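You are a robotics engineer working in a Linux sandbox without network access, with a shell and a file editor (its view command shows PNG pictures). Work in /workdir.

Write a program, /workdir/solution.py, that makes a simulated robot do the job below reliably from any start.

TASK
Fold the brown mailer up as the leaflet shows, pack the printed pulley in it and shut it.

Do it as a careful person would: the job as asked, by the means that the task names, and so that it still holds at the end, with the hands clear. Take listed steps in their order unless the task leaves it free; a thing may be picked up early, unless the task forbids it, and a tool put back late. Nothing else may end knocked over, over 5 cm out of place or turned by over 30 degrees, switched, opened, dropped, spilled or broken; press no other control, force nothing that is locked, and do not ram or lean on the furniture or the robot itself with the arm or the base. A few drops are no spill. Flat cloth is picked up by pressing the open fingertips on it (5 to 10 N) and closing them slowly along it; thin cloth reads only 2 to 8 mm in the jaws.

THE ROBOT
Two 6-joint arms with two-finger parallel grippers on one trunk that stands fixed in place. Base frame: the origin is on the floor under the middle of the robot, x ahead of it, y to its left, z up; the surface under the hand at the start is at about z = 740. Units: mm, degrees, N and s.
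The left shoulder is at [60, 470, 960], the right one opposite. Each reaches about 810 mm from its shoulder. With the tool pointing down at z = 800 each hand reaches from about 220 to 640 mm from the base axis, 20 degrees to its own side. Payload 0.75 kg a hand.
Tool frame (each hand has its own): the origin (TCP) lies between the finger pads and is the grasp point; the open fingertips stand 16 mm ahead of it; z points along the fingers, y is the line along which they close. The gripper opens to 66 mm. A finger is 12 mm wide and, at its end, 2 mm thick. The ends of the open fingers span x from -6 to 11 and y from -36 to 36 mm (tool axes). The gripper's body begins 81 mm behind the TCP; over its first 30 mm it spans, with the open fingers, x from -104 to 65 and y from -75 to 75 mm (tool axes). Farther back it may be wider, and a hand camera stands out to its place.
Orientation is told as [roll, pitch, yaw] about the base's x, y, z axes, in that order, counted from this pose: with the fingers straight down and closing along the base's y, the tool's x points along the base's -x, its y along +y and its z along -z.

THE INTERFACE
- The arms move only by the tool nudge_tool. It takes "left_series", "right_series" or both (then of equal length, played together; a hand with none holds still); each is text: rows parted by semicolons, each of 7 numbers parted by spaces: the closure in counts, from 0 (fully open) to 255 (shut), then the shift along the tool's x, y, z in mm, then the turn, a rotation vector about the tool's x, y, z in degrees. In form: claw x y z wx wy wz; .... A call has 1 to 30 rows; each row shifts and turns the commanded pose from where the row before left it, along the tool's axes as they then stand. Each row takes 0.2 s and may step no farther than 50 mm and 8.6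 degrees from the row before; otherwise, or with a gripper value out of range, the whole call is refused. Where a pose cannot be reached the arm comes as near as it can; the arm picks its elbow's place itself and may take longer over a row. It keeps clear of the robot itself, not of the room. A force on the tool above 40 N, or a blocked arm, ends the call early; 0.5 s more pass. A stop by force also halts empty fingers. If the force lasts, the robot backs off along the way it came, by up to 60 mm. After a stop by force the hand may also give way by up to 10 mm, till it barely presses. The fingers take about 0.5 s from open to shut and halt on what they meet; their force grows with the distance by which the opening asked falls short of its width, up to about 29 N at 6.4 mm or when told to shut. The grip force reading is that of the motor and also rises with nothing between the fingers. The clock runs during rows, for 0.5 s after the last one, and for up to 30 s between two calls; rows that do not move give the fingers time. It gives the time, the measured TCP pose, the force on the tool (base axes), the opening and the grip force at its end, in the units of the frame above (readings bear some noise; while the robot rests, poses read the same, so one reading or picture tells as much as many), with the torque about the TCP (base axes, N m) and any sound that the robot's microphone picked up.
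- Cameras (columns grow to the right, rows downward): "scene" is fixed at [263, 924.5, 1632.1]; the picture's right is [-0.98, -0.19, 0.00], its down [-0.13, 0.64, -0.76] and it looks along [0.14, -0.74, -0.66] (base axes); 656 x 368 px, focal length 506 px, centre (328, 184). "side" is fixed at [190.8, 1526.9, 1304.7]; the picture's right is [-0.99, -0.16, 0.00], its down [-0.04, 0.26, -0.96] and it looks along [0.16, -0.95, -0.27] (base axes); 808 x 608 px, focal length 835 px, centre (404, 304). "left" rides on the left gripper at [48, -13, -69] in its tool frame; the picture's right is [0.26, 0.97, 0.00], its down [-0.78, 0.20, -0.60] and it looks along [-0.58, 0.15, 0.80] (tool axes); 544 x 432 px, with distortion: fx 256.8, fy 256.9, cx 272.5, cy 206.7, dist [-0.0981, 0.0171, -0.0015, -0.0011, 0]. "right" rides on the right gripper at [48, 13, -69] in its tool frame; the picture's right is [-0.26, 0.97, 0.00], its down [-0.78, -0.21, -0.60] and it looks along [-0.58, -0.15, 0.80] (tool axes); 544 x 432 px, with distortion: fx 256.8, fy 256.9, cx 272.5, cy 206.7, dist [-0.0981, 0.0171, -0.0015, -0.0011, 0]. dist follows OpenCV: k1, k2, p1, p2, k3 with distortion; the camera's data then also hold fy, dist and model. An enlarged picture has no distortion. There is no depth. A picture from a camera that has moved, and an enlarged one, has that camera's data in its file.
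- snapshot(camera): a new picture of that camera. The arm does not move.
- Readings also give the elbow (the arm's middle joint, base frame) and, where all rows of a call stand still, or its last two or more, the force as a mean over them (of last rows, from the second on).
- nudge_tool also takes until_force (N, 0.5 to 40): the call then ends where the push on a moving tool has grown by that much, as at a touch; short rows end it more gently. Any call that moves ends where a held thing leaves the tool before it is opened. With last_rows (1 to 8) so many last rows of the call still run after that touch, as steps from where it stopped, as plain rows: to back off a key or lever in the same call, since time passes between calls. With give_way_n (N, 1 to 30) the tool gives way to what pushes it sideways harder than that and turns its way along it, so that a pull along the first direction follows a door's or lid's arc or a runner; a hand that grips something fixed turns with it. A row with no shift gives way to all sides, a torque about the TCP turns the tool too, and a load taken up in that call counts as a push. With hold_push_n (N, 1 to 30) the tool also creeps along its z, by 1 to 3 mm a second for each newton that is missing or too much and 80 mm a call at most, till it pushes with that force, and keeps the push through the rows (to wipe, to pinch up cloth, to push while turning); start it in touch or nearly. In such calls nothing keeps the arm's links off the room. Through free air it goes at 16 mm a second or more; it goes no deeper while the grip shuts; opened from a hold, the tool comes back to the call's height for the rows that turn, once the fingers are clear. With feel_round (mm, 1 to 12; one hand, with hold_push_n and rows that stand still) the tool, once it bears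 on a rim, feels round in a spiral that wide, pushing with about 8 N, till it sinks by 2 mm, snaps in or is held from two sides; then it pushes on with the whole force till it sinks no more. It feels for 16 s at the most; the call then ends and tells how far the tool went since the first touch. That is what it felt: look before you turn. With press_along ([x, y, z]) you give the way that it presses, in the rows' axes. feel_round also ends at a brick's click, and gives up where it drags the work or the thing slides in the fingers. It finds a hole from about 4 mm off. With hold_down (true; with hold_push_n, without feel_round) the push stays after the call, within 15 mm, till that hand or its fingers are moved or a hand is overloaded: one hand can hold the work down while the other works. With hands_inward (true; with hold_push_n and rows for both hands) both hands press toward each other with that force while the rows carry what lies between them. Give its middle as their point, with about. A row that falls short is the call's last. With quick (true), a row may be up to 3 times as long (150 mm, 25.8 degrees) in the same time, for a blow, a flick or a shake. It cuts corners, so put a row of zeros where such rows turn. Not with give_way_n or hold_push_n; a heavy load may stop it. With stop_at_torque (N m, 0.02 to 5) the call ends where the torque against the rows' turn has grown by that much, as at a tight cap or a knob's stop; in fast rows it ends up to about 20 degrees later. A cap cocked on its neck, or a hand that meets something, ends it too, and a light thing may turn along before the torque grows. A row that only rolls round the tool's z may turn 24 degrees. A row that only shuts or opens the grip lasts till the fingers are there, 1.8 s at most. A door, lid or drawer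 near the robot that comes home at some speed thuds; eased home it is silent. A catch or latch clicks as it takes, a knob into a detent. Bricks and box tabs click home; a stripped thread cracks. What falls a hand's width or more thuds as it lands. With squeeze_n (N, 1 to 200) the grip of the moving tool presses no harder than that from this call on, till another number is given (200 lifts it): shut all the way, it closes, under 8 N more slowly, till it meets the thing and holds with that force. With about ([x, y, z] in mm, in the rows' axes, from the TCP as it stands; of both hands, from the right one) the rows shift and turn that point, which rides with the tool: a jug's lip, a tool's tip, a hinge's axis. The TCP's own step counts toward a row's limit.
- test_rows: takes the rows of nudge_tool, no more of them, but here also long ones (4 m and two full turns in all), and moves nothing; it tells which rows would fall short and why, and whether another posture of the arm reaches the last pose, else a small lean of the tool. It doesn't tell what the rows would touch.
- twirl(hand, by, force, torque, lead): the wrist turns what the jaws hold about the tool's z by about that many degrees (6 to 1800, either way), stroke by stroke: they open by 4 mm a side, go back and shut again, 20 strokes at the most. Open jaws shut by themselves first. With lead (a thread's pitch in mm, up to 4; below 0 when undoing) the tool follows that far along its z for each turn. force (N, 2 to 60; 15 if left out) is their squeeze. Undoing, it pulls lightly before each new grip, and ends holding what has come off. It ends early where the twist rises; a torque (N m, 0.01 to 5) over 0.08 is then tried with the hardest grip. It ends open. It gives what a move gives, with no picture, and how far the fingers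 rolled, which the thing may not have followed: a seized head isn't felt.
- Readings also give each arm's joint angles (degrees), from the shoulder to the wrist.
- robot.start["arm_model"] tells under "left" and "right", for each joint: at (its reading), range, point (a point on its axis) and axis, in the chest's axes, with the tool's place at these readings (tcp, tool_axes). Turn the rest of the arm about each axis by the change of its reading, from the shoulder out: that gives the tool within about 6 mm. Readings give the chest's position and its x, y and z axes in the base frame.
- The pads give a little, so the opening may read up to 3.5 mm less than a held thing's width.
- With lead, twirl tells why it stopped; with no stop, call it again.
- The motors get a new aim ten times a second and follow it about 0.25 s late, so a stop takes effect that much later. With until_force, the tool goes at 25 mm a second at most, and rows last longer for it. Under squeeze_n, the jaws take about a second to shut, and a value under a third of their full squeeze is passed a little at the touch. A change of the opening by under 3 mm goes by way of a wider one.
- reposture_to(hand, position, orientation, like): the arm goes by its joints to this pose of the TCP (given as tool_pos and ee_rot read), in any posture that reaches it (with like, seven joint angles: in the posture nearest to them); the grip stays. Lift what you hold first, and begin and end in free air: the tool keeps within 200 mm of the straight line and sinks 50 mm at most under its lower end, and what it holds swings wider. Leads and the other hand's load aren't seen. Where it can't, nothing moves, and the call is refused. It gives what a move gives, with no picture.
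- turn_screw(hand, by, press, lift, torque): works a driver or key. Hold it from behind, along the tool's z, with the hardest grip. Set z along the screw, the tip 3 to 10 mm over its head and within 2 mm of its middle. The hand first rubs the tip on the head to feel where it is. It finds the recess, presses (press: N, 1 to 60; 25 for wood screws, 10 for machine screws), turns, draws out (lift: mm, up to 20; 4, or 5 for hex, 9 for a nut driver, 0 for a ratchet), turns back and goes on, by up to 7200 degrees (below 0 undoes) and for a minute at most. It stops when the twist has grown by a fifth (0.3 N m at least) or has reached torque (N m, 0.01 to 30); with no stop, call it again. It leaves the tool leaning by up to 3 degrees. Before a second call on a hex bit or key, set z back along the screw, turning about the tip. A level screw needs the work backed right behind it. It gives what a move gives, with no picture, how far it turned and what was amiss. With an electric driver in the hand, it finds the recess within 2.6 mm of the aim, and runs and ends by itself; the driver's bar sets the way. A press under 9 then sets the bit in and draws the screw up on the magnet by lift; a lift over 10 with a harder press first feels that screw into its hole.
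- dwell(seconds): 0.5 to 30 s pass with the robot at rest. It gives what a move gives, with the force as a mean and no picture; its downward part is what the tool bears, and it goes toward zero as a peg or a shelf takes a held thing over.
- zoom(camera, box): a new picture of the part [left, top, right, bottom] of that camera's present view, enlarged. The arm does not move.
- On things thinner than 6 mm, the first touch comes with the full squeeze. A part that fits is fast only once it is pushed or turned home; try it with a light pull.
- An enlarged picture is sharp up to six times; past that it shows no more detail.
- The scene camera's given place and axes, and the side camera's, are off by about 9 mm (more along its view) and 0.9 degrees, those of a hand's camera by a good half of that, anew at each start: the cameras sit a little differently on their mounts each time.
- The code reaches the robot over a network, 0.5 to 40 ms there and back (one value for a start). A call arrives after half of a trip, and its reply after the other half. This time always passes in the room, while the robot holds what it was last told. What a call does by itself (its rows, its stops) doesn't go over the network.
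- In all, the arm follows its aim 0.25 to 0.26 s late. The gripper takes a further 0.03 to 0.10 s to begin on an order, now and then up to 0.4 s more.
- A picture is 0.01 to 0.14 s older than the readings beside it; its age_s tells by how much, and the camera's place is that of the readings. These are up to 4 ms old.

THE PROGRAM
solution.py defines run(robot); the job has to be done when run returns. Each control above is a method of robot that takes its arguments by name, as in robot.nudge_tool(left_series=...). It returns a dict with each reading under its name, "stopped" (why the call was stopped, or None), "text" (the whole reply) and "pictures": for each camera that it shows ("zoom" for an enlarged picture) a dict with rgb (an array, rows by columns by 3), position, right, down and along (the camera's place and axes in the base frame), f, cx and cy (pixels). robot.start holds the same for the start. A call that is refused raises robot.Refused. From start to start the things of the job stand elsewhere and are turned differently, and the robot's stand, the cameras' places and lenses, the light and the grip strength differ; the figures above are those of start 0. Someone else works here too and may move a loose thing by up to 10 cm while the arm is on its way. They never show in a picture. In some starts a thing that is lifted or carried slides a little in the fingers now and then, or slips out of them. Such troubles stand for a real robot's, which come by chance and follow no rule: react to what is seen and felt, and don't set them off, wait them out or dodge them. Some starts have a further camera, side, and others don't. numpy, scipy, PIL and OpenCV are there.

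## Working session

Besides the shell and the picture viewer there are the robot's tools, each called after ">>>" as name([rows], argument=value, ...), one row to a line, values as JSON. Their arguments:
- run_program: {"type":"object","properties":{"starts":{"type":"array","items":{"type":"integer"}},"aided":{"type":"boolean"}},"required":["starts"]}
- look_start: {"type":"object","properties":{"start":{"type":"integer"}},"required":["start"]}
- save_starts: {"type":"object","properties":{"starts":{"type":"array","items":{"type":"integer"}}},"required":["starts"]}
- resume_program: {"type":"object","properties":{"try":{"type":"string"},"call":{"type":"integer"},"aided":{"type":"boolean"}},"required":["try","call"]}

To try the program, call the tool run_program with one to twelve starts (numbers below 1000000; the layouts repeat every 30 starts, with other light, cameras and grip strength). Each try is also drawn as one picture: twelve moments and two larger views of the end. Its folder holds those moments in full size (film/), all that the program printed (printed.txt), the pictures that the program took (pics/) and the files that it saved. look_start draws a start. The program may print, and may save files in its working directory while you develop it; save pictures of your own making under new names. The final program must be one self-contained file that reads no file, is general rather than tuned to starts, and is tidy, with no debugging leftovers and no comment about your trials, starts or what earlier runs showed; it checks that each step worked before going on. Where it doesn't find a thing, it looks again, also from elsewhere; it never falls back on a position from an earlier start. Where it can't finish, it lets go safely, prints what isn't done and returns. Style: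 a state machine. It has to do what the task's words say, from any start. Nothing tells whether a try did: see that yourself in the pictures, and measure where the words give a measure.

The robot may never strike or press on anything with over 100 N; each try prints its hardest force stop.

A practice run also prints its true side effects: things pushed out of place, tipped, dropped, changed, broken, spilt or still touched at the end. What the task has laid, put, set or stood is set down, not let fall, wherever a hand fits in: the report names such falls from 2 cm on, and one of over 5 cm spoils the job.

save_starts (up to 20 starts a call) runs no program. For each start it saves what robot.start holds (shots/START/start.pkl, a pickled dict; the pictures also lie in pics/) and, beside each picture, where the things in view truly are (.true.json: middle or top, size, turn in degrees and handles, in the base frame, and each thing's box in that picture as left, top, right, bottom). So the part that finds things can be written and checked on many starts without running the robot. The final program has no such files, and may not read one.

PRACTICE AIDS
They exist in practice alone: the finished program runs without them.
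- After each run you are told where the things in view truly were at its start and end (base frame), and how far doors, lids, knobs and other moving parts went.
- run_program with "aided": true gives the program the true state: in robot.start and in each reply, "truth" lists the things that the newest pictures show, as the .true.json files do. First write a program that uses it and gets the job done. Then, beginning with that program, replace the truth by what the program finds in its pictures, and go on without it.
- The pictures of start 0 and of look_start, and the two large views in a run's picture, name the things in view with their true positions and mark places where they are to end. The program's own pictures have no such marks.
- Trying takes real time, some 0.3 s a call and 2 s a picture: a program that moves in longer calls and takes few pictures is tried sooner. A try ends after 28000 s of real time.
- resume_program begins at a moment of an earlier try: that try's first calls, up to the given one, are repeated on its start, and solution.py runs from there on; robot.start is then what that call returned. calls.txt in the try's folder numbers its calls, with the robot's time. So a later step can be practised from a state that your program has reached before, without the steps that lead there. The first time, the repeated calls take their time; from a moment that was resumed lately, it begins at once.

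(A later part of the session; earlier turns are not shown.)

```bash
cd /workdir/dev; cat p5_job.py
```

```text
# ---------------------------------------------------------------- the job

NO_PUSH = np.zeros(3)
HIGH = 232                                      # the fingertips pass over the upright lid
EAR_IN = 68                                     # from this angle on the side wall closes over an ear


def finger_at(point, rot, toward, opening, push=NO_PUSH):
    """Pose that puts on point the tip of the finger which lies toward that direction."""
    y = rot[:, 1] * np.sign(rot[:, 1] @ toward)
    return Pose(point - y * opening / 2, rot, opening, push)


class Hands:
    """The steps of the job. Each starts with both hands above the mailer, which lies as self.box tells."""

    def __init__(self, body):
        self.body, self.arms, self.box = body, body.arms, None
        self.latched, self.lifted, self.slippery, self.way_left = set(), None, False, np.inf

    def go(self, hand, way, step=25.0, rest=0, **options):
        self.body.move({hand: way}, step, rest, **options)

    def travel(self, goals, height=HIGH):
        """Brings hands to their poses: up to at least this height over the table, across and down."""
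        ways = {}
        for hand, goal in goals.items():
            arm = self.arms[hand]
            level = max(arm.aim[0][2], goal.tip[2], TABLE_Z + height)
            start = Pose(vec(*arm.aim[0][:2], level), arm.aim[1])
            above = Pose(vec(*goal.tip[:2], level), goal.rot, goal.opening)
            ways[hand] = [Pose(push=NO_PUSH), start] + arm.way_round(start, above) + [goal]
            arm.trim = np.zeros(6)
        self.body.move(ways, 30)

    def press(self, hand, way, step=8.0):
        """Moves one hand against the card while the other, if it holds the card down, pushes back."""
        way, holder = way if isinstance(way, list) else [way], self.arms[OTHER[hand]]
        ways, down = {hand: way}, holder.push[2]
        if down < -5:
            ways[holder.name] = [Pose(push=None if p.push is None else vec(*-0.7 * p.push[:2], down)) for p in way]
        self.body.move(ways, step)
        if down < -5 and holder.pose[0][2] < holder.aim[0][2] - 12:
            raise Trouble("the hand that held the mailer slid off")

    def follow(self, hand, poses, limit=10):
        """Goes from pose to pose against the card, making up for how far the soft arm gives."""
        arm = self.arms[hand]
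        for pose in poses:
            felt = arm.felt
            pose.push = felt * min(1, limit / (np.linalg.norm(felt) + 1e-9))
            self.press(hand, pose)
            rep('f%s' % (self.box.axes.T @ arm.felt), hand)

    def hold(self, hand, u, v, lean, x, opening=0, force=15):
        """Presses the card to the table, near enough for the hand to bear on its fingertips alone."""
        box, s = self.box, SIDE[hand]
        while v < 78 and self.arms[hand].stretch(box.at(u, s * v, 5), box.tool(0, s * 42, (-1, 0))) > REACH:
            v += 2
        self.travel({hand: Pose(box.at(u, s * v, 16), box.tool(0, s * lean, (x[0], s * x[1])), opening)}, 75)
        self.go(hand, [Pose(box.at(u, s * v, 5)), Pose(push=-force * UP)], 4)

    def hold_side(self, hand):
        self.hold(hand, 0, 155, 45, (0, 1), 60)

    def let_go(self):
        """Sets the pulley down if it is held, frees the card and backs both hands off."""
        for hand, arm in self.arms.items():
            if arm.claw == claw_for(0) and arm.opening > 15:
                self.body.lower(hand, TABLE_Z + 12)
            self.go(hand, Pose(opening=min(arm.opening + 20, 66), push=NO_PUSH), rest=3, squeeze_n=200)
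            if arm.aim[0][2] < TABLE_Z + HIGH - 10:
                self.go(hand, Pose(arm.aim[0] - 55 * arm.aim[1][:, 2]), 12)
        clear = TABLE_Z + HIGH + 30
        self.body.move({h: Pose(vec(*arm.aim[0][:2], clear), opening=66) for h, arm in self.arms.items()}, 15)

    def move_mailer(self, place):
        """Slides the mailer over the table, by the walls that stand by now."""
        if min(self.box.angles[h + " outer"] for h in HANDS) > 85:
            self.slide_by_sides(place)
        elif self.box.angles["front"] > 70:
            self.slide_by_front(place)
        else:
            self.slide_flat(place)
        self.box = Mailer(place, self.box.angles)

    def slide_by_sides(self, place):
        def beside(box, s, v, force=0):
            return Pose(box.at(0, s * v, 25), box.tool(0, s * 45, (-1, 0)), 0, -s * force * box.axes[:, 1])

        between = [self.box] + self.box.toward(place)
        self.travel({h: beside(self.box, s, 112) for h, s in SIDE.items()})
        self.body.move({h: [beside(self.box, s, 91)] + [beside(b, s, 91, 3) for b in between]
                        + [beside(between[-1], s, v) for v in (91, 125)] for h, s in SIDE.items()}, 6)

    def slide_by_front(self, place):
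        hand, way = "left" if self.box.place[1] + place[1] > -60 else "right", []
        self.take_front(hand)
        for box in self.box.toward(place):
            self.box = box
            way.append(self.on_front(hand))
        self.go(hand, way, 10)
        self.leave_front(hand)

    def slide_flat(self, place):
        """Slides the flat blank by two fingertips: on its face or, if they slip there, in its notches."""
        box, u = self.box, np.clip(350 - self.box.place[0], 0, 150)
        self.slippery ^= box.way_to(place) > 0.4 * self.way_left
        self.way_left = box.way_to(place)
        spots = {h: (u, s * 68, 5, 5, (0, s)) for h, s in SIDE.items()}

        def on(box, hand, spot, height=0, pull=None):
            *point, force, x = spot
            rot = Mailer(box.place / 3).tool(0, SIDE[hand] * 25, x)
            push = NO_PUSH if pull is None else vec(*np.clip(pull[:2], -4, 4), -force)
            return Pose(box.at(*point) + height * UP, rot, 0, push)

        for hand, s in SIDE.items():
            notch = (112, s * 99, 0, 2, (-1, 0))
            pose = on(box, hand, notch)
            if self.slippery and self.arms[hand].stretch(pose.tip, pose.rot) < REACH + 55:
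                spots[hand] = notch
        self.travel({h: on(box, h, spots[h], 12) for h in HANDS}, 40)
        self.body.move({h: [on(box, h, spots[h], 0, pull) for pull in (None, NO_PUSH)] for h in HANDS}, 4)
        creep = (place - box.place) * (0 if self.slippery else vec(0.12, 0.12, 0.4))
        between = box.toward(place + creep)
        for b in between:
            self.body.move({h: on(b, h, spots[h], 0, self.arms[h].felt) for h in HANDS}, 8); rep('drag')
        self.body.move({h: [on(between[-1], h, spots[h], z) for z in (0, 18)] for h in HANDS}, 3)

    def lift_ear(self, hand, wall, goal=40, force=8.5):
        """Presses a fingertip on the cut edge of a flat wall's ear and lifts it by friction."""
        box, s, arm = self.box, SIDE[hand], self.arms[hand]
        ear, u = hand + " " + wall + " ear", 76 * PANELS[wall][2][0]
        rot, out = box.tool(0, s * 20, (-1, 0)), box.axes[:, 1] * s

        def on_edge(angle, force, shift, lead=0):
            b = box.folded({ear: angle})
            push = force * b.frame(ear)[0] @ vec(0, -s, 0.12)
            return finger_at(b.at(u, s * 136, MID + lead, ear) + shift, rot, out, 66, push)

        self.hold(OTHER[hand], u, 10, 40, (-1, 0), force=21)
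        for _ in range(4):
            self.travel({hand: on_edge(0, 0, 12 * out + 10 * UP)}, 75)
            self.go(hand, on_edge(0, 0, 5 * out + 4 * UP), 4)
            self.body.settle(hand, 1.0)
            self.go(hand, [on_edge(0, 0, 5 * out - UP), Pose(push=-4 * UP)], 3)
            low = (arm.pose[0] - on_edge(0, 0, 0).tip) * UP
            rep('table %s' % low[2], hand)
            way = [on_edge(0, 0, 5 * out + low), on_edge(0, 3, low), on_edge(0, force, low - out)]
            self.press(hand, [Pose(p.tip, push=p.push - 3 * UP) for p in way], 3)
            rep('edge %s' % (box.axes.T @ (arm.pose[0] - on_edge(0, 0, 0).tip)), hand)
            shift = box.axes @ ((arm.pose[0] - on_edge(0, 0, 0).tip) @ box.axes * vec(0, 1, 1))
            angle, foot = 0, arm.pose[0][2]
            for _ in range(14):
                lag = box.folded({ear: angle}).frame(ear)[0].T @ (arm.aim[0] - arm.pose[0])
                if angle > goal or np.linalg.norm(lag[:2]) > 12:
                    break
                self.press(hand, on_edge(angle + 6, force, shift, np.clip(lag[2], 0, 12)), 2)
                angle = np.degrees(np.arcsin(np.clip((arm.pose[0][2] - foot) / 51, 0, 1)))
                if 12 < angle < 20:
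                    self.body.robot.dwell(seconds=3)
            rep('%.0f' % angle, hand)
            self.press(hand, [Pose(push=NO_PUSH), on_edge(angle, 0, 14 * out + 8 * UP)], 8)
            rep('released', hand)
            if angle > goal - 5 or shift @ out < -9:
                self.box, self.lifted = box.folded({ear: 25}), ear
                return
            if angle < 18:
                force += 1
        raise Trouble("the %s did not come up" % ear)

    def grip(self, hand, what):
        """Shuts the fingers and checks that card is between them."""
        self.go(hand, Pose(opening=0), rest=3)
        rep('grip %g' % self.arms[hand].opening, hand)
        if not 1 < self.arms[hand].opening < 6:
            raise Trouble("the %s is not in the grip" % what)

    def raise_by_ear(self, hand, wall, angle, skew, rest, bend=55):
        """Takes a flat wall by its ear and bends it to this angle, so that it rests a little raised."""
        box, s, e = self.box, SIDE[hand], PANELS[wall][2][0]
        ear, start = hand + " " + wall + " ear", box.angles[wall]

        def on_ear(angle, v, opening):
            b = box.folded({ear: bend, wall: angle})
            across = tool_axes([-e * sind(skew), -s * cosd(skew), 0], x=[-1, 0, 0])
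            return Pose(b.at(e * 76, s * v, MID, ear), b.frame(ear)[0] @ across, opening)

        self.lifted = None
        self.hold(OTHER[hand], e * 30, 10, 40, (-1, 0))
        rot, out = on_ear(0, 110, 40).rot, box.axes[:, 1] * s
        beside, *under = (finger_at(box.at(e * 76, s * v, z), rot, out, 44) for v, z in ((146, 22), (146, 8), (130, 7)))
        self.travel({hand: beside}, 75)
        self.go(hand, under + [on_ear(start, 110, 44)], 8)
        self.grip(hand, ear)
        self.go(hand, [on_ear(a, 110, 0) for a in np.linspace(start, angle, 12)[1:]])
        rep('raised', hand)
        self.go(hand, [on_ear(a, 110, 0) for a in np.linspace(angle, rest + 2, 6)[1:]])
        self.go(hand, Pose(opening=40), rest=3)
        flat = box.folded({wall: rest, ear: 0})
        self.go(hand, [on_ear(rest + 2, 155, 40), Pose(flat.at(e * 72, s * 115, 60, ear), rot, 0)], rest=2)
        self.go(hand, [Pose(flat.at(e * 72, s * 119, z, ear)) for z in (25, 12, 0, 0, 12, 50)], 12)
        self.box = box.folded({wall: rest - 3, ear: 10}); rep('flat', hand)

    def raise_front(self, hand):
        self.raise_by_ear(hand, "front", 56, 15, 22)

    def fold_front(self, hand):
        """Pushes the raised front wall far past upright and holds it there, as it springs back."""
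        box, s = self.box, SIDE[hand]
        self.hold(OTHER[hand], 28, 20, 42, (-1, 0))

        def behind(angle, gap=0):
            b, steep = box.folded({"front": angle}), box.folded({"front": max(angle, 85)})
            overlap = np.interp(angle, [20, 60], [11, 15])
            point = b.at(-107, s * 45, -1, "front") + steep.frame("front")[0] @ vec(overlap, 0, -gap)
            opening = np.interp(angle, [60, 120], [66, 36])
            return finger_at(point, box.tool(-3, s * 10, (0, -s)), -box.axes[:, 0], opening)

        start = box.angles["front"]
        self.travel({hand: behind(start, 8)})
        self.follow(hand, [behind(a) for a in (start, 35, 50, 65, 80, 100, 120, 135, 145, 146) if a >= start])
        self.body.robot.dwell(seconds=30)
        self.press(hand, [behind(a) for a in (140, 120, 100, 85)] + [Pose(behind(85).tip + 35 * UP)], 12)
        self.box = box.folded({"front": 85}); rep('front')

    def fold_back(self, hand, raiser):
        """Swings the back wall and lid up by a wing, far past upright, and holds them there."""
        box, s, wing = self.box, SIDE[hand], hand + " wing"

        def on_wing(angle, v=95, opening=0):
            b = box.folded({"back": angle, "lid": np.interp(angle, [12, 35, 100, 160], [0, 6, 4, -9]),
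                            wing: np.interp(angle, [12, 40, 105, 146], [32, 8, 5, -14])})
            skew = np.interp(angle, [15, 38], [4, 22])
            across = tool_axes([-sind(skew), -s * cosd(skew), 0], x=[1, 0, 0])
            return Pose(b.at(186, s * v, MID, wing), b.frame(wing)[0] @ across, opening)

        def under(angle, v, below, opening=40):
            b = box.folded({"back": angle, "lid": np.interp(angle, [12, 35], [0, 6])})
            swing = turn([0, 0, s * np.interp(angle, [20, 45], [35, 0])])
            return finger_at(b.at(186, s * v, -below, wing), swing @ on_wing(angle).rot, -UP, opening)

        start = box.angles["back"]
        if start < 25:
            self.raise_by_ear(raiser, "back", 46, 27, 16)
            self.travel({h: Pose(box.at(-55, k * 165, 150), box.tool(0, k * 15, (-0.4, k * 0.9)))
                         for h, k in SIDE.items()}, 0)
        self.travel({hand: under(12, 140, 18) if start < 45 else on_wing(start, 140, 50)})
        self.hold(OTHER[hand], -24, 50, 15, (1, 0))
        if start < 45:
            self.go(hand, [under(12, 103, 18), under(20, 100, 12), under(30, 97, 6), under(38, 95, 2), under(45, 95, 2)]
                    + [under(45, 95, -2, opening) for opening in (30, 20, 10, 4)], 10)
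        else:
            self.go(hand, on_wing(start, opening=50), 10)
        self.grip(hand, wing)
        self.go(hand, [on_wing(a) for a in np.linspace(max(start, 47), 85, 9)]); rep(85, hand)
        self.go(hand, [on_wing(a) for a in range(80, 39, -5)])
        self.hold_side(OTHER[hand]); rep('held', hand)
        self.go(hand, [on_wing(a) for a in range(45, 141, 5)]); rep(140, hand)
        self.follow(hand, [on_wing(a) for a in (150, 160, 160)], 8)
        self.body.robot.dwell(seconds=30)
        self.press(hand, [Pose(push=NO_PUSH)] + [on_wing(a) for a in range(155, 84, -5)], 25)
        self.go(hand, Pose(opening=60), rest=3)
        self.go(hand, on_wing(85, 150, 60))
        self.box = box.folded({"back": 82, raiser + " back ear": 0}); rep('back')

    def fold_ears(self, hand):
        self.hold_side(OTHER[hand])
        for wall in ("back", "front"):
            if self.box.angles["%s %s ear" % (hand, wall)] <= EAR_IN:
                self.fold_ear(hand, wall)

    def fold_ear(self, hand, wall):
        """Pushes an ear of this upright wall inward, far enough for it to stay."""
        box, s, e = self.box, SIDE[hand], PANELS[wall][2][0]
        ear = hand + " " + wall + " ear"

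        def behind(angle, gap=6):
            return Pose(box.folded({ear: angle}).at(e * 70, s * 124, -gap, ear), box.tool(0, s * 53, (-1, 0)), 0)

        self.travel({hand: Pose(box.at(e * 80, s * 155, 22), behind(0).rot, 0)}, 70)
        self.go(hand, behind(0, 25))
        self.follow(hand, [behind(a) for a in (15, 40, 65, 90, 110, 130, 145, 145)], 5)
        self.body.robot.dwell(seconds=3)
        self.press(hand, [Pose(push=NO_PUSH)] + [behind(a, 10) for a in (125, 100, 75, 50)])
        self.go(hand, Pose(box.at(e * 25, s * 160, 40)))
        self.box = box.folded({ear: 80}); rep(ear)

    def right_walls(self, hand):
        """Pushes the front and back walls upright again."""
        box, s = self.box, SIDE[hand]
        rot = box.tool(0, s * 53, (-1, 0))

        def front(angle, v=76):
            return Pose(box.folded({"front": angle}).at(-92, s * v, -8, "front"), rot, 0)

        def back(angle, v=104):
            return Pose(box.folded({"back": angle}).at(160, s * v, -8, "lid"), rot, 0)

        self.hold_side(OTHER[hand])
        self.travel({hand: front(62, 160)}, 40)
        self.go(hand, front(62), 15)
        self.follow(hand, [front(a) for a in (82, 92)], 3)
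        self.press(hand, [Pose(push=NO_PUSH), front(70), front(70, 165)], 15)
        self.go(hand, [back(95, 165), back(62, 165), back(62)])
        self.go(hand, back(97), 8); rep('pushed', hand)
        self.go(hand, [back(72), back(72, 165)], 10); rep('righted', hand)
        self.box = box.folded({"front": 85, "back": 88})

    def on_front(self, hand, z=32, tilt=0, opening=0, force=0):
        """The grip on the front wall; with a tilt it lifts the front and the far side off the table."""
        box, s = self.box, SIDE[hand]
        rot = box.tool(tilt / 2, s * (23 + tilt / 2), (0, -s))
        return Pose(box.at(tilt / 2 - 54, s * 47, z + 108 * sind(tilt)), rot, opening, -force * UP)

    def take_front(self, hand):
        """Holds the mailer by its front wall."""
        self.travel({hand: self.on_front(hand, 66, opening=34)}, 85)
        self.go(hand, self.on_front(hand, opening=34), 12)
        self.body.settle(hand, 1.0)
        self.grip(hand, "front wall")

    def leave_front(self, hand):
        self.go(hand, [self.on_front(hand), self.on_front(hand, opening=30)], rest=3)
        self.go(hand, [self.on_front(hand, 85, opening=30), Pose(self.box.at(-40, SIDE[hand] * 190, 85))])

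    def fold_side(self, hand):
        """Gets under a side wall while the other hand tilts the mailer, and rolls it over the ears."""
        box, s, other = self.box, SIDE[hand], OTHER[hand]
        outer, top, inner = (hand + " " + n for n in ("outer", "top", "inner"))
        out = box.axes[:, 1] * s

        def under(rise):
            twist, lean, slope, overlap, gap = (np.interp(rise, [20, 88], ends)
                                                for ends in ((90, 0), (45, 26), (56, 88), (20, 28), (5, 2)))
            edge = box.folded({outer: rise}).at(-12, s * 200, 0, outer)
            tip = edge + box.folded({outer: slope}).frame(outer)[0] @ vec(0, -s * overlap, -gap)
            return Pose(tip, box.tool(np.interp(lean, [26, 45], [0, 6]), s * lean, (cosd(twist), s * sind(twist))), 0)

        def behind(rise, gap=3):
            point = box.folded({outer: rise}).at(-15, s * 126, 0, outer)
            return finger_at(point + gap * out, box.tool(0, s * 26, (1, 0)), out, 66)

        def pushing(over, bend, r, lean, backing):
            point = box.folded({outer: 90, top: over, inner: bend}).at(-15, s * (148 + r), -1, inner)
            rot = box.tool(np.interp(lean, [0, 25], [-3, 0]), s * lean, (1, 0))
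            return finger_at(point, rot, -out, np.clip((box.at(0, s * backing, 0) - point) @ out / cosd(lean), 0, 66))

        self.take_front(other)
        if box.angles[top] + box.angles[inner] < 50 or box.angles[outer] < 25:
            self.travel({hand: Pose(box.at(-12, s * 222, 10), under(0).rot, 0)})
            self.go(other, self.on_front(other, tilt=13), 8); rep('tilted')
            self.go(hand, [Pose(box.at(-12, s * v, 7)) for v in (210, 190)], 10)
            raising = [under(a) for a in (18, 30, 45, 60, 75, 90)]
            rolling = [(15, 10, 25, 26, 0), (35, 10, 26, 26, 120), (60, 10, 27, 26, 116), (88, 12, 29, 24, 106)]
        else:
            self.travel({hand: behind(box.angles[outer], 25)})
            raising = [behind(a) for a in np.linspace(box.angles[outer], 92, 4)]
            rolling = [(88, 12, 29, 20, 92)]
        rolling += [(96, 28, 32, 14, 94), (96, 45, 42, 4, 93)]
        self.go(other, [self.on_front(other), self.on_front(other, force=11)], 8); rep('down')
        self.follow(hand, raising, 6)
        self.follow(hand, [pushing(*p) for p in rolling], 8)
        self.body.clicks = 0
        pinched = self.pinch_side(hand)
        self.leave_front(other)
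        if not pinched:
            raise Trouble("the %s side wall did not roll in" % hand)
        self.box = box.folded({outer: 90, top: 90, inner: 90})
        self.press_home(hand)
        if self.body.clicks >= 2:
            self.latched.add(hand)

    def pinch_side(self, hand):
        """Pinches the rolled wall together and draws its tabs down into their slots."""
        box, s, arm = self.box, SIDE[hand], self.arms[hand]
        for lean in range(3, 19):
            u, upright = 0.8 * lean - 17, box.tool(-lean, 0, (1, 0))
            if arm.stretch(box.at(u, s * 85, 6), upright) < REACH:
                break
        self.press(hand, Pose(box.at(u, s * 73, 7), upright, 40, -2 * UP)); rep('low', hand)
        for _ in range(7):
            self.go(hand, Pose(box.at(u, s * 84, 5), upright, 14, NO_PUSH), 3, rest=2, squeeze_n=24); fine('half', hand)
            if arm.opening > 20:
                break
            self.go(hand, Pose(box.at(u, s * 85, 16)), 3)
            self.go(hand, Pose(opening=0), rest=4); fine('pinched', hand)
            if arm.opening < 5:
                break
            self.go(hand, Pose(), rest=3, squeeze_n=8)
            self.go(hand, [Pose(box.at(u, s * 85, 6), push=-14 * UP), Pose(), Pose(), Pose(push=NO_PUSH)], 1.5); fine('dragged', hand)
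            if self.body.clicks >= 2:
                break
        pinched = 5 <= arm.opening <= 20
        self.go(hand, Pose(opening=36 if pinched else 66), rest=3, squeeze_n=200); fine('open', hand)
        self.go(hand, [Pose(box.at(-15, s * 85, 80)), Pose(), Pose(box.at(-20, s * 110, 85))], 15)
        fine('side', hand)
        return pinched

    def press_home(self, hand):
        """Presses the top of a rolled wall level."""
        box, s = self.box, SIDE[hand]
        self.travel({hand: Pose(box.at(-45, s * 110, 85), box.tool(-12, 0, (0, -s)), 0)}, 0)
        for v in (84, 82):
            self.go(hand, Pose(box.at(-12, s * v, 63)), 15)
            self.body.settle(hand, 1.0)
            self.go(hand, [Pose(box.at(-12, s * v, 57)), Pose(push=-16 * UP)], 3, rest=2); fine('home', hand)
            self.go(hand, [Pose(push=NO_PUSH), Pose(box.at(-12, s * v, 70))], 12)
        self.go(hand, Pose(box.at(-45, s * 110, 85)), 12); fine('rim', hand)

    def fold_wing(self, hand):
        """Bends a wing of the upright lid inward while the other hand holds the far side wall."""
        box, s, wing, other = self.box, SIDE[hand], hand + " wing", OTHER[hand]

        def on_side(z, opening, force=0):
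            return Pose(box.at(-27, -s * 85, z), box.tool(-15, 0, (1, 0)), opening, -force * UP)

        def on_wing(angle, u=180, opening=0):
            b = box.folded({wing: angle, "lid": box.angles["lid"] + np.interp(angle, [100, 150], [0, 4])})
            across = tool_axes([-cosd(18), -s * sind(18), 0], x=[0, s, 0])
            return Pose(b.at(u, s * 110, MID, wing), b.frame(wing)[0] @ across, opening)

        start = box.angles[wing]
        self.travel({other: on_side(70, 40)}, 85)
        self.go(other, on_side(36, 40), 12)
        self.body.settle(other, 1.0)
        self.go(other, [on_side(36, 0), on_side(36, 0, 11)], rest=2)
        self.travel({hand: on_wing(start, 212, 40)}, 165)
        self.go(hand, on_wing(start, opening=40), 12)
        self.body.settle(hand, 1.0)
        self.grip(hand, wing)
        self.go(hand, [on_wing(a) for a in np.linspace(start, 165, 25)]); rep('peak', hand)
        self.body.robot.dwell(seconds=10)
        self.go(hand, [on_wing(a) for a in range(155, 94, -10)])
        self.go(hand, Pose(opening=24), rest=3)
        self.go(hand, [on_wing(95, 215, 24), Pose(box.at(-20, s * 150, 165))])
        self.go(other, [on_side(36, 0), on_side(36, 30), on_side(75, 30)], 15)
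        self.box = box.folded({wing: 92}); rep(wing)

    def before_pulley(self, hand, pulley, distance):
        """The pose, this far short of its grasp, from which the hand takes the pulley most easily."""
        arm, laid = self.arms[hand], self.box.tool(-33, 0, (-1, 0))

        def ease(rot):
            q, miss = arm.solve(pulley, rot, np.r_[arm.aim_q[:3], 0, 60, 0])
            u, v, _ = self.box.local(pulley - 110 * rot[:, 2])
            from_lid = np.hypot(u - 54, max(abs(v) - 80, 0))
            return min(q[4], 35) - abs(q[3]) / 20 - miss - max(arm.stretch(pulley, rot), 560) + min(from_lid, 105)

        rot = max((turn([0, 0, yaw]) @ laid for yaw in range(-90, 91, 15)), key=ease)
        return Pose(pulley + rot @ vec(distance / 5, 0, 9 - distance) + 22 * UP, rot, 66)

    def pack(self, hand, pulley):
        """Takes the pulley, carries it low over the table and sets it down on the mailer's floor."""
        box, s, arm = self.box, SIDE[hand], self.arms[hand]
        laid = box.tool(-33, 0, (-1, 0))
        grasp = laid @ vec(0, 0, 9) + 22 * UP
        on_pulley = pulley + arm.aim[1] @ vec(0, 0, 9) + 22 * UP
        self.go(hand, Pose(on_pulley - 20 * arm.aim[1][:, 2]), 12)
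        self.go(hand, Pose(on_pulley), 8)
        self.body.settle(hand)
        self.go(hand, Pose(opening=0), rest=3); rep('pulley %g' % arm.opening, hand)
        if arm.opening < 15:
            raise Trouble("the pulley is not in the grip")
        u, v, _ = box.local(pulley)
        self.travel({hand: Pose(box.at(u, s * max(s * v, 215), 19) + on_pulley - pulley, arm.aim[1])}, 0)
        self.travel({hand: Pose(box.at(-28, s * 190, 19) + grasp, laid)}, 0)
        over_wall = ((-28, 150, 19), (-28, 140, 66), (-28, 0, 66), (-8, 0, 58), (5, 0, 25))
        self.go(hand, [Pose(box.at(u, s * v, z) + grasp) for u, v, z in over_wall]); rep('over %g' % arm.opening, hand)
        self.go(hand, [Pose(box.at(5, 0, 4) + grasp), Pose(push=-2 * UP)], 5)
        if arm.opening < 15:
            raise Trouble("the pulley slipped out of the grip")
        self.go(hand, Pose(opening=64, push=NO_PUSH), rest=3)
        self.go(hand, [Pose(box.at(-5, 0, 50)), Pose(box.at(-32, 0, 90))], 15); rep('packed', hand)

    def hold_rim(self, hand):
        """Presses the mailer to the table by the top of a side wall."""
        box, s = self.box, SIDE[hand]
        self.travel({hand: Pose(box.at(5, s * 120, 80), box.tool(0, s * 48, (-1, 0)), 0)})
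        self.go(hand, Pose(box.at(5, s * 84.5, 66)))
        self.body.settle(hand)
        self.go(hand, [Pose(box.at(5, s * 84.5, 56)), Pose(push=-15 * UP)], 3); rep('rim', hand)

    def leave_rim(self, hand):
        box, s = self.box, SIDE[hand]
        self.go(hand, [Pose(push=NO_PUSH), Pose(box.at(5, s * 88, 70)), Pose(box.at(5, s * 130, 90))], 12)

    def fold_flap(self, hand):
        """Bends the tuck flap of the upright lid forward."""
        box, s = self.box, SIDE[hand]

        def on_flap(angle, v=60, opening=0, play=0):
            b = box.folded({"flap": angle, "lid": box.angles["lid"] + min(angle / 6, 6)})
            rot = b.folded({"flap": angle + play}).frame("flap")[0]
            across = tool_axes([-sind(6), -s * cosd(6), 0], x=[1, 0, 0])
            return Pose(b.at(236, s * v, MID, "flap"), rot @ across, opening)

        start = box.angles["flap"]
        self.hold_rim(OTHER[hand])
        self.travel({hand: on_flap(start, 130, 40)})
        self.go(hand, on_flap(start, opening=40), 12)
        self.body.settle(hand, 1.0)
        self.grip(hand, "flap")
        self.go(hand, [on_flap(a, play=4) for a in np.linspace(start, 91, 16)]); rep('peak', hand)
        self.body.robot.dwell(seconds=5)
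        self.go(hand, [on_flap(a) for a in (80, 65, 52)])
        self.go(hand, Pose(opening=24), rest=3)
        self.go(hand, on_flap(52, 125, 24))
        self.leave_rim(OTHER[hand])
        self.box = box.folded({"flap": 51}); rep('flap')

    def tuck_in(self, hand):
        """Swings the lid down with its flap bent in behind the front wall, and presses it shut."""
        box, s, arm = self.box.folded({"back": 88}), SIDE[hand], self.arms[hand]
        ahead = box.axes[:, 0]

        def leaning(slope):
            """The open hand stands askew, which brings its fingertips closer together across the creases."""
            aside = np.interp(slope, [-10, 20], [12, 24])
            return box.tool(slope - 0.7 * aside, s * aside, (-0.6, s * 0.8))

        def astride(lid, flap, gap=0):
            """A corner of one finger on the flap, and the other finger behind the lid."""
            rot = leaning(np.clip(50 - lid, -14, np.interp(flap, [90, 122], [10, 33])))
            gap += np.interp(flap, [55, 105], [5, 0])
            point = box.folded({"lid": lid, "flap": flap}).at(238, -s * 43, -gap, "flap")
            return finger_at(point + 6 * rot[:, 0], rot, -ahead, 66)

        def on_lid(lid, u, gap=0):
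            point = box.folded({"lid": lid}).at(u, 0, -gap, "lid")
            return finger_at(point, leaning(np.interp(lid, [75, 87], [-14, -6])), ahead, 66)

        lid, flap = self.box.angles["lid"] + self.box.angles["back"] - 88, self.box.angles["flap"]
        tucking = ((0, 0), (8, 78), (10, 93), (11, 105), (12, 115), (13, 122), (17, 122), (23, 122),
                   (29, 122), (35, 122), (41, 122), (47, 122), (53, 121), (59, 119), (65, 116), (71, 111))
        way = [on_lid(lid, 186, 15)]
        if lid < 66 or flap < 80:
            way = [astride(lid, flap, 10)] + [astride(max(a, min(lid + 5, 56)), max(b, flap + 5)) for a, b in tucking]
            way += [on_lid(75, 174)]
        way += [on_lid(a, 186) for a in (78, 82, 87, 91)]
        self.hold_rim(OTHER[hand])
        self.travel({hand: way[0]})
        self.body.settle(hand, 1.0)
        for pose in way[1:]:
            self.follow(hand, [pose])
            jammed = np.linalg.norm((arm.aim[0] - arm.pose[0]) * vec(0.6, 0.6, 1)) > 13
            if jammed:
                break
        else:
            self.press(hand, [Pose(push=-6 * UP), Pose(push=-8 * UP - 3 * ahead)]); rep('drag')
            self.body.robot.dwell(seconds=10); rep('dragged')
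            if arm.pose[0][2] < on_lid(87, 186).tip[2]:
                self.latched.add("lid")
        self.press(hand, [Pose(arm.pose[0] + rise * UP, push=NO_PUSH) for rise in (0, 15, 120)], 10); rep('shut')
        self.leave_rim(OTHER[hand])
        self.box = box.folded({"lid": 25, "flap": 70} if jammed else {"lid": 90, "flap": 90})
```

```bash
cd /workdir/dev; grep -n "^def \|^class \|    def " p3_see.py p4_box.py p2_cal.py; sed -n '/^def find_pulley/,$p' p3_see.py; sed -n '/^class Mailer/,$p' p4_box.py
```

```text
p3_see.py:9:def from_above(view, image):
p3_see.py:14:def find_blank(view, yaws):
p3_see.py:26:def match_outline(view, place):
p3_see.py:30:    def misfit(x):
p3_see.py:48:def fit_arm_errors(arms, groups):
p3_see.py:53:    def misfit(x):
p3_see.py:71:def area_score(views, box):
p3_see.py:83:def edge_score(views, box):
p3_see.py:96:def search_place(views, box):
p3_see.py:106:def search_folds(views, box, names):
p3_see.py:110:    def score(b):
p3_see.py:122:def refine_mailer(views, box, names):
p3_see.py:127:    def unpack(x):
p3_see.py:132:    def gaps(x):
p3_see.py:158:def find_mailer(views, expected, doubted, locked):
p3_see.py:178:def hull_middle(px):
p3_see.py:183:def find_pulley(view):
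p3_see.py:206:def room_on_table(views, place):
p3_see.py:216:def lack_of_room(room, points, margin=0):
p3_see.py:220:def leading_hand(place):
p3_see.py:225:def closer_hand(place):
p3_see.py:229:def first_work_place(room, pulley):
p3_see.py:255:def last_work_place(room, first):
p4_box.py:8:def mirrored(half):
p4_box.py:12:def blank_panels():
p4_box.py:42:def panel_map():
p4_box.py:54:def panel_at(points):
p4_box.py:59:def panel_edges():
p4_box.py:76:class Mailer:
p4_box.py:79:    def __init__(self, place, angles=None):
p4_box.py:85:    def folded(self, angles):
p4_box.py:88:    def way_to(self, place):
p4_box.py:92:    def toward(self, place):
p4_box.py:96:    def frame(self, name):
p4_box.py:105:    def at(self, u, v, z, panel="floor"):
p4_box.py:110:    def local(self, point):
p4_box.py:113:    def tool(self, lean_u, lean_v, x):
p4_box.py:117:    def all_frames(self):
p4_box.py:120:    def first_hit(self, eye, points):
p4_box.py:129:    def edges_from(self, eye):
p2_cal.py:4:class View:
p2_cal.py:7:    def __init__(self, picture):
p2_cal.py:27:    def project(self, points, pose=None):
p2_cal.py:40:    def inside(self, px, margin=4):
p2_cal.py:44:    def clear_at(self, px):
p2_cal.py:47:    def edge_normals(self, points, tangents, pose=None):
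p2_cal.py:54:def sample(image, px, order=1):
p2_cal.py:58:def find_steps(image, px, normals, reach, low, high):
p2_cal.py:71:def find_contrast(image, px, normals, reach):
p2_cal.py:80:def robust(gaps, scale):
p2_cal.py:91:def finger_edge_points(opening):
p2_cal.py:102:def fit_mount(nominal, view, opening):
p2_cal.py:106:    def mount(x):
p2_cal.py:109:    def misfit(x):
def find_pulley(view):
    """The middle of the green pulley's underside, if this picture shows the whole of it."""
    green = cv2.morphologyEx((view.green > 0.17).astype(np.uint8), cv2.MORPH_OPEN, np.ones((3, 3)))
    count, labels = cv2.connectedComponents(green)
    rims = np.array([(PULLEY_RADIUS * cosd(a), PULLEY_RADIUS * sind(a), z)
                     for a in range(0, 360, 15) for z in (0, PULLEY_HEIGHT)])
    places = TABLE_GRID[::4, ::4].reshape(-1, 3) + TRAY_FLOOR * UP
    found = []
    for label in range(1, count):
        px = np.argwhere(labels == label)[:, ::-1]
        if len(px) < 40 or not view.inside(px, 1).all():
            continue
        middle, area = hull_middle(px)
        place = places[np.linalg.norm(view.project(places) - middle, axis=1).argmin()]
        for _ in range(4):
            slopes = (view.project(place + np.eye(3)[:2]) - view.project(place)).T
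            drawn, drawn_area = hull_middle(view.project(place + rims))
            place = place + np.r_[np.linalg.lstsq(slopes, middle - drawn, rcond=None)[0], 0]
        found.append((abs(np.log(area / (drawn_area + 1) + 1e-3)), place))
    misfit, place = min(found, key=lambda f: f[0], default=(1, None))
    return place if misfit < 0.22 else None


def room_on_table(views, place):
    """For each cell of the table grid, how far (mm) it lies inside the free part of the table."""
    free = panel_at((TABLE_GRID - Mailer(place).at(0, 0, 0)) @ turn([0, 0, place[2]])) >= 0
    for view in views:
        bare = (np.abs(view.tint) < 0.17) & (view.robot == 0) & (view.green < 0.1)
        free |= from_above(view, cv2.erode(bare.astype(np.uint8), np.ones((2, 2)))) > 0.9
    free = cv2.morphologyEx(free.astype(np.uint8), cv2.MORPH_CLOSE, np.ones((5, 5)))
    return GRID * (cv2.distanceTransform(free, cv2.DIST_L2, 5) - cv2.distanceTransform(1 - free, cv2.DIST_L2, 5))


def lack_of_room(room, points, margin=0):
    return np.maximum(margin - sample(room, (points - TABLE_GRID[0, 0, :2])[..., ::-1] / GRID), 0)


def leading_hand(place):
    """The hand that comes at the front of a mailer in this place more easily."""
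    return "left" if place[2] < place[1] / 20 else "right"


def closer_hand(place):
    return "left" if place[1] > 0 else "right"


def first_work_place(room, pulley):
    """The place where both arms reach the flat blank best and neither it nor the hands meet other things."""
    far_edge, near_edge = EDGE_POINT[EDGE_POINT[:, 0] > 60, :2], EDGE_POINT[EDGE_POINT[:, 0] <= 60, :2]
    pressed = np.array(mirrored([(-30, 155), (76, 141)]))
    low_hands = np.array(mirrored([(-85, 255), (0, 262), (95, 255), (150, 220)]))
    high_hands = np.array(mirrored([(205, 200), (175, 250), (130, 300)]))
    cameras = np.array(mirrored([(-85, 285), (-10, 325), (95, 285)]))
    spots = np.stack(np.meshgrid(np.arange(340, 421, 4), np.arange(-200, 201, 5)), -1).reshape(-1, 1, 2)
    x, y = spots[:, 0].T
    found = []
    for yaw in range(-17, 18, 2):
        axes = turn([0, 0, yaw])[:2, :2].T
        s = np.array([SIDE[leading_hand((0, across, yaw))] for across in y])
        awkward = [(x - 364) / 14, (y + 20) / 45, (s * yaw + 5) / 5, (1 - s) / 2,
                   np.minimum(s * y + 30, 0) / 12, np.maximum(350 + 3 * s * yaw - x, 0) / 5]
        cost = np.square(awkward).sum(0)
        for points, margin, weight in ((far_edge, 6, 0.7), (near_edge, 6, 0.05), (pressed, 10, 0.5)):
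            cost += weight * lack_of_room(room, spots + points @ axes, margin).max(1)
        off_tray = np.linalg.norm(spots + high_hands @ axes - pulley[:2], axis=2) > 100
        cost += 0.1 * (np.minimum(lack_of_room(room, spots + high_hands @ axes), 40) * off_tray).sum(1)
        cost += 0.1 * np.minimum(lack_of_room(room, spots + low_hands @ axes), 30).sum(1)
        cost += 0.15 * np.maximum(50 - np.linalg.norm(spots + cameras @ axes - pulley[:2], axis=2), 0).sum(1)
        found.append((cost.min(), vec(*spots[cost.argmin(), 0], yaw)))
    return min(found, key=lambda f: f[0])[1]


def last_work_place(room, first):
    """The place nearest the middle between the arms to which the box can slide once its walls are up."""
    s = SIDE[closer_hand(first)]
    axes = turn([0, 0, 5 * s])[:2, :2].T
    on_table = np.array([(68, 100), (68, 0), (68, -100), (-40, s * 100), (-54, -s * 58)]) @ axes
    way = np.linspace(first[:2], vec(364, 20 * s), 30)
    free = np.cumsum(lack_of_room(room, way[:, None] + on_table).max(1)) == 0
    return vec(*way[max(free.sum() - 1, 0)], 5 * s)
class Mailer:
    """Where the mailer lies (x, y, yaw) and how far each crease is folded."""

    def __init__(self, place, angles=None):
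        self.place = np.array(place, float)
        self.angles = dict(angles or {name: 0.0 for name in PANELS})
        self.axes = turn([0, 0, place[2]])
        self.frames = {"table": (self.axes, vec(place[0], place[1], TABLE_Z))}

    def folded(self, angles):
        return Mailer(self.place, {**self.angles, **angles})

    def way_to(self, place):
        """How far the mailer lies off this place, by what that means for the arms' reach."""
        return np.linalg.norm((self.place - place) * vec(1, 0.7, 3))

    def toward(self, place):
        """The mailer at five places on its way to this one."""
        return [Mailer(between, self.angles) for between in np.linspace(self.place, place, 6)[1:]]

    def frame(self, name):
        """The turn and shift that take this panel from the flat blank to where it is now."""
        if name not in self.frames:
            parent, crease, way, _ = PANELS[name]
            rot, shift = self.frame(parent)
            fold, pivot = turn(self.angles[name] * vec(way[1], -way[0], 0)), vec(*crease, MID)
            self.frames[name] = rot @ fold, shift + rot @ (pivot - fold @ pivot)
        return self.frames[name]

    def at(self, u, v, z, panel="floor"):
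        """Where the point is now that lies at u, v, z while the blank is flat and rides on this panel."""
        rot, shift = self.frame(panel)
        return rot @ vec(u, v, z) + shift

    def local(self, point):
        return (point - self.at(0, 0, 0)) @ self.axes

    def tool(self, lean_u, lean_v, x):
        """Tool axes with the wrist leaning toward u and v by these degrees and x near that way."""
        return self.axes @ tool_axes(-vec(*np.tan(np.radians([lean_u, lean_v])), 1), x=[*x, 0])

    def all_frames(self):
        return [np.array(column) for column in zip(*map(self.frame, NAMES))]

    def first_hit(self, eye, points):
        """Where the rays from eye through points first meet a panel (1 is at the point), and which."""
        rots, shifts = self.all_frames()
        start, rays = ((eye - shifts)[:, None] @ rots), (points - eye) @ rots
        share = (MID - start[..., 2]) / (rays[..., 2] + 1e-9)
        met = (panel_at(start + rays * share[..., None]) == np.arange(len(NAMES))[:, None]) & (share > 0)
        share = np.where(met, share, np.inf)
        return share.min(0), share.argmin(0)

    def edges_from(self, eye):
        """The edge points in sight: panel, flat place, place, tangent, and whether they are on the outline."""
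        rots, shifts = (a[EDGE_PANEL] for a in self.all_frames())
        middles, outs = turned(rots, EDGE_POINT) + shifts, turned(rots, EDGE_OUT)
        tangents = cross(rots[:, :, 2], outs)
        beside = cross(tangents, middles - eye)
        sense = np.sign((beside * outs).sum(1, keepdims=True))
        beside *= sense / (np.linalg.norm(beside, axis=1, keepdims=True) + 1e-9)
        face = MID * np.sign((beside * rots[:, :, 2]).sum(1, keepdims=True))
        points = middles + face * rots[:, :, 2]
        seen = (1 - self.first_hit(eye, points)[0]) * np.linalg.norm(points - eye, axis=1) < 2
        (near, _), (far, behind) = (self.first_hit(eye, points + gap * beside) for gap in (1.5, 5))
        level = np.abs((self.all_frames()[0][behind, :, 2] * rots[:, :, 2]).sum(1)) > 0.98
        seen &= ~(level & (np.abs(far - 1) < 0.04))
        outline = np.isinf(np.minimum(near, far))
        return [a[seen] for a in (EDGE_PANEL, EDGE_POINT + face * UP, points, tangents * sense, outline)]
```

>>> save_starts(starts=[20,21,22,23,24,25,26,27,28,29])

```text
shots/20: start.pkl, pics/000_scene.true.json, pics/000_right.true.json, pics/000_left.true.json, pics/000_side.true.json
shots/21: start.pkl, pics/000_scene.true.json, pics/000_right.true.json, pics/000_left.true.json, pics/000_side.true.json
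shots/22: start.pkl, pics/000_scene.true.json, pics/000_right.true.json, pics/000_left.true.json, pics/000_side.true.json
shots/23: start.pkl, pics/000_scene.true.json, pics/000_right.true.json, pics/000_left.true.json, pics/000_side.true.json
shots/24: start.pkl, pics/000_scene.true.json, pics/000_right.true.json, pics/000_left.true.json, pics/000_side.true.json
shots/25: start.pkl, pics/000_scene.true.json, pics/000_right.true.json, pics/000_left.true.json, pics/000_side.true.json
shots/26: start.pkl, pics/000_scene.true.json, pics/000_right.true.json, pics/000_left.true.json, pics/000_side.true.json
shots/27: start.pkl, pics/000_scene.true.json, pics/000_right.true.json, pics/000_left.true.json, pics/000_side.true.json
shots/28: start.pkl, pics/000_scene.true.json, pics/000_right.true.json, pics/000_left.true.json, pics/000_side.true.json
shots/29: start.pkl, pics/000_scene.true.json, pics/000_right.true.json, pics/000_left.true.json, pics/000_side.true.json
```

```bash
cd /workdir; ls shots; ls shots/7 shots/7/pics; ls dev; cat dev/dbg.py dev/e.py dev/e12.py dev/x.sh q.sh; ls runs/087_start210 | head -30
```

```text
0
1
10
11
12
13
14
15
16
17
18
19
2
20
21
22
23
24
25
26
27
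28
29
3
4
5
6
63
7
8
9
97
shots/7:
pics
start.pkl

shots/7/pics:
000_left.json
000_left.png
000_left.true.json
000_right.json
000_right.png
000_right.true.json
000_scene.json
000_scene.png
000_scene.true.json
000_side.json
000_side.png
000_side.true.json
D.pkl
a1.py
a2.py
a3.py
a4.py
a5.py
a6.py
adv.py
an.py
c5.py
cache_045_start1.pkl
cache_048_start11.pkl
cache_048_start16.pkl
cache_048_start2.pkl
cache_049_start15.pkl
cache_049_start3.pkl
cache_049_start4.pkl
cache_049_start6.pkl
cache_049_start9.pkl
dbg.py
dry.py
e.py
e1.py
e10.py
e11.py
e12.py
e13.py
e2.py
e3.py
e4.py
e5.py
e6.py
e7.py
e8.py
e9.py
e_full.py
e_rest.py
ed.py
fin.py
final.py
lg.py
lib0.py
lk.py
lt.py
mk.py
mk.sh
multi.py
off.py
old
op.py
op10.py
op11.py
op2.py
op3.py
op4.py
op5.py
op6.py
op7.py
op8.py
op9.py
p1_arm.py
p2_cal.py
p3_flat.py
p3_see.py
p4_box.py
p5_job.py
p6_run.py
replay.py
rm.py
st.py
t.py
t2.py
t3.py
t4.py
t5.py
v.sh
v1.py
v2.py
vis0.py
wp.py
x.sh

import pickle, base64, time
np.set_printoptions(suppress=True,linewidth=200,formatter={'float_kind':lambda x:'%.0f'%x if abs(x)>3 else '%.1f'%x})
AB={'front wall':'F','back wall':'B','lid':'lid','tuck flap':'flap','left front ear':'lfe','right front ear':'rfe','left back ear':'lbe','right back ear':'rbe','left outer wall':'lo','left wall top':'lt','left inner wall':'li','right outer wall':'ro','right wall top':'rt','right inner wall':'ri','left lid wing':'lw','right lid wing':'rw'}
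_out=open('out.txt','w')
_print=print; QUIET=False
def print(*a): _print(*a,file=_out); _out.flush()
SHOWN={}
def angles_of(T):
    A={k:T['brown mailer '+k]['now'] for k in AB if 'brown mailer '+k in T}; m=T.get('brown mailer')
    for wall,e in (('front',-1),('back',1)):
        for sd in ('left','right'):
            t=T.get('brown mailer %s %s ear'%(sd,wall))
            if t and m and wall+' wall' not in A:
                d=turn([0,0,-m['yaw']-90])@np.array(t['axis'])*e*SIDE[sd]; A[wall+' wall']=np.degrees(np.arctan2(d[2],e*d[0]))
    return A
class Spy:
    def __init__(s,robot,n=0): s._r=robot; s.start=robot.start; s.Refused=robot.Refused; s.n=n; s.log=[]; s.last=robot.start
    def __getattr__(s,name):
        def f(**k):
            r=getattr(s._r,name)(**k); s.n+=1; s.last=r; s.log.append((s.n,name,k,dict(r)))
            for key in r:
                if 'sound' in key or 'hear' in key or 'short' in key or 'reach' in key: print('  #',s.n,key,r[key])
            for l in r['text'].split('\n'):
                if any(w in l for w in ('click','thud')): print('  #',s.n,l[:200])
            return r
        return f
    def truth(s):
        T={t['name']:t for t in s.last.get('truth',[])}; m=T.get('brown mailer')
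        o='' if not m else 'box %d,%d,%d t%d '%(*m['centre'][:2],m['yaw']+90,m['tilt'])
        if o==SHOWN.get('o'): o=''
        else: SHOWN['o']=o
        A=angles_of(T)
        return o+' '.join('%s=%.0f'%(AB[k],a) for k,a in A.items() if abs(a-SHOWN.get(k,0))>1.5 and not SHOWN.update({k:a}))
        return o+' '.join('%s=%g'%(a,T['brown mailer '+k]['now']) for k,a in AB.items() if 'brown mailer '+k in T and abs(T['brown mailer '+k]['now'])>0.4)
    def zoom_at(s,cam,p,size):
        c=s.cams[cam]; d=np.array(p)-c['position']; z=d@c['along']
        x=c['cx']+c['f']*(d@c['right'])/z; y=c['cy']+c['f']*(d@c['down'])/z; H,W=c['shape'][:2]
        h=min(H/2,c['f']*size/z/2); w=h*W/H; x=np.clip(x,w,W-w); y=np.clip(y,h,H-h)
        return s.zoom(camera=cam,box=[int(x-w),int(y-h),int(x+w),int(y+h)])
def note(*a): print(*a)
def cp(name=None):
    if J.box is None: return
    pickle.dump(dict(n=spy.n,cams=spy.cams,arms={h:a.__dict__ for h,a in body.arms.items()},place=J.box.place,angles=J.box.angles,off=OFF,
        job={k:v for k,v in J.__dict__.items() if k not in('body','arms','box','robot','groups','views','step','choose')}),open('cp_%s.pkl'%(name or spy.n),'wb'))
OFF=np.zeros(3); KEPT=[]; LOOKS=[]
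def state_key(r): return tuple(np.ravel([[p['position'],100*np.array(p['along'])] for p in r['pictures'].values()])[:6].tolist())
def setup(robot):
    global body,spy,S,L,R,J,OFF
    S=pickle.loads(base64.b64decode(STATE)) if 'STATE' in globals() else None
    if 'STATES' in globals(): S=pickle.loads(base64.b64decode(STATES[min(STATES,key=lambda c:np.abs(np.array(c)-state_key(robot.start)).sum())]))
    spy=Spy(robot,S['n'] if S else 0)
    if S is None:
        spy.cams={k:{**{a:b for a,b in c.items() if a!='rgb'},'shape':c['rgb'].shape} for k,c in robot.start['pictures'].items()}
        J=Job(spy); body=J.body
    else:
        body=Body.__new__(Body); body.clicks=0; body.robot=spy; body.reply=robot.start; body.arms={}; spy.cams=S['cams']; OFF=S['off']
        for h,d in S['arms'].items(): a=Arm.__new__(Arm); a.__dict__.update(d); body.arms[h]=a
        J=Job.__new__(Job); Hands.__init__(J,body); J.__dict__.update(S['job'],robot=spy,groups=[],views=[],box=Mailer(S['place'],S['angles']))
    L,R=body.arms['left'],body.arms['right']
def loc(p): return J.box.axes.T@(p-J.box.at(0,0,0))
def rep(t='',h=None):
    print('  ',t,'#%d'%spy.n,*['%s %s lag %s'%(k[0].upper(),loc(a.pose[0]),J.box.axes.T@(a.aim[0]-a.pose[0])) for k,a in body.arms.items() if h in(None,k)],spy.truth())
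def fine(t,h):
    T={t['name']:t for t in spy.last.get('truth',[])}; a=body.arms[h]
    print('  ',t,'#%d'%spy.n,loc(a.pose[0]),'o',a.opening,'Fz %.0f'%spy.last[h+'_wrist_force'][2],[T.get('brown mailer %s %s'%(h,k),{}).get('now') for k in('outer wall','wall top','inner wall')],T.get('brown mailer',{}).get('centre'))
def dump(name,x): pickle.dump(x,open(name+'.pkl','wb'))
def keep(job,cam,v): KEPT.append(dict(n=spy.n,cam=cam,q=v.q,pos=v.pos,rot=v.rot))
def true_box(k=3):
    T={t['name']:t for e in spy.log[-k:] for t in e[3].get('truth',[])}; m=T.get('brown mailer')
    if not m: return None
    A={k.replace(' wall top',' top').replace(' wall','').replace('lid wing','wing').replace('tuck ',''):a for k,a in angles_of(T).items()}
    return vec(*m['centre'][:2],m['yaw']+90),A,m['tilt']
SHORT={k.replace(' wall top',' top').replace(' wall','').replace('lid wing','wing').replace('tuck ',''):v for k,v in AB.items()}
def show(place,A): return '(%.1f %.1f %.1f) '%tuple(place)+' '.join('%s=%.0f'%(v,A[k]) for k,v in SHORT.items() if abs(A.get(k,0))>1.5)
LASTA={}
def looked(job,box,share):
    global OFF
    t=true_box(); o=''
    if t:
        if 'learnt' in job.done and box.angles['front']<8: OFF=(box.place-t[0])*vec(1,1,0)
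        o='| err %s '%(box.place-t[0]-OFF)+' '.join('%s=%.0f!%.0f'%(SHORT[k],box.angles[k],a) for k,a in t[1].items() if abs(a-box.angles[k])>(4 if k in('front','back','lid','flap') else 20))
    LOOKS.append(dict(n=spy.n,prior=(job.box.place,job.box.angles),true=t or (box.place,box.angles,0),off=OFF,doubts=job.doubts))
    print('LOOK #%d %.2f (%.0f %.0f %.0f)'%(spy.n,share,*box.place),' '.join('%s=%.0f'%(v,box.angles[k]) for k,v in SHORT.items() if k in job.doubts or abs(box.angles[k]-LASTA.get(k,0))>9),o); LASTA.update(box.angles)
def pic(size=330,z=50):
    if J.box:
        for c in J.fixed: spy.zoom_at(c,J.box.at(0,0,z),size)
def run(robot):
    setup(robot)
    try: exp()
    except Exception:
        import traceback; print('FAIL',traceback.format_exc()[-430:])
    finally: pic(250); dump('log',spy.log); dump('views',(KEPT,LOOKS)); cp("end")
def exp():
    J.run(J.begin if S is None else J.choose)
TRIES_PER_STEP=4; TROUBLES_IN_ALL=6
def exp():
    old=J.choose
    def choose():
        return None if J.box.angles['back']>70 else old()
    J.choose=choose
    J.run(J.begin)
cd /workdir/dev; python3 mk.py p1_arm.py p4_box.py p2_cal.py p3_see.py p5_job.py p6_run.py dbg.py "$@"
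# usage: q.sh RUNPREFIX
cd /workdir
for d in runs/$1_*; do echo "${d#runs/}: stops $(grep -c ^STOP $d/out.txt) pinches $(grep -c ' half #' $d/out.txt) edges $(grep -c ' released #' $d/out.txt) looks $(grep -c ^LOOK $d/out.txt) |" $(grep ^STEP $d/out.txt | cut -c6- | sort | uniq -c | awk '$1>1') "|" $(grep -E '^(FAIL|Not done|Trouble|.*Error)' $d/out.txt | cut -c1-100) $(grep -c '^The mailer' $d/out.txt); done
calls.txt
cp_112.pkl
cp_134.pkl
cp_167.pkl
cp_198.pkl
cp_229.pkl
cp_242.pkl
cp_295.pkl
cp_348.pkl
cp_370.pkl
cp_392.pkl
cp_40.pkl
cp_412.pkl
cp_434.pkl
cp_474.pkl
cp_51.pkl
cp_60.pkl
cp_79.pkl
cp_92.pkl
cp_end.pkl
film
film.png
log.pkl
out.txt
pics
printed.txt
room.pkl
solution.py
views.pkl
```

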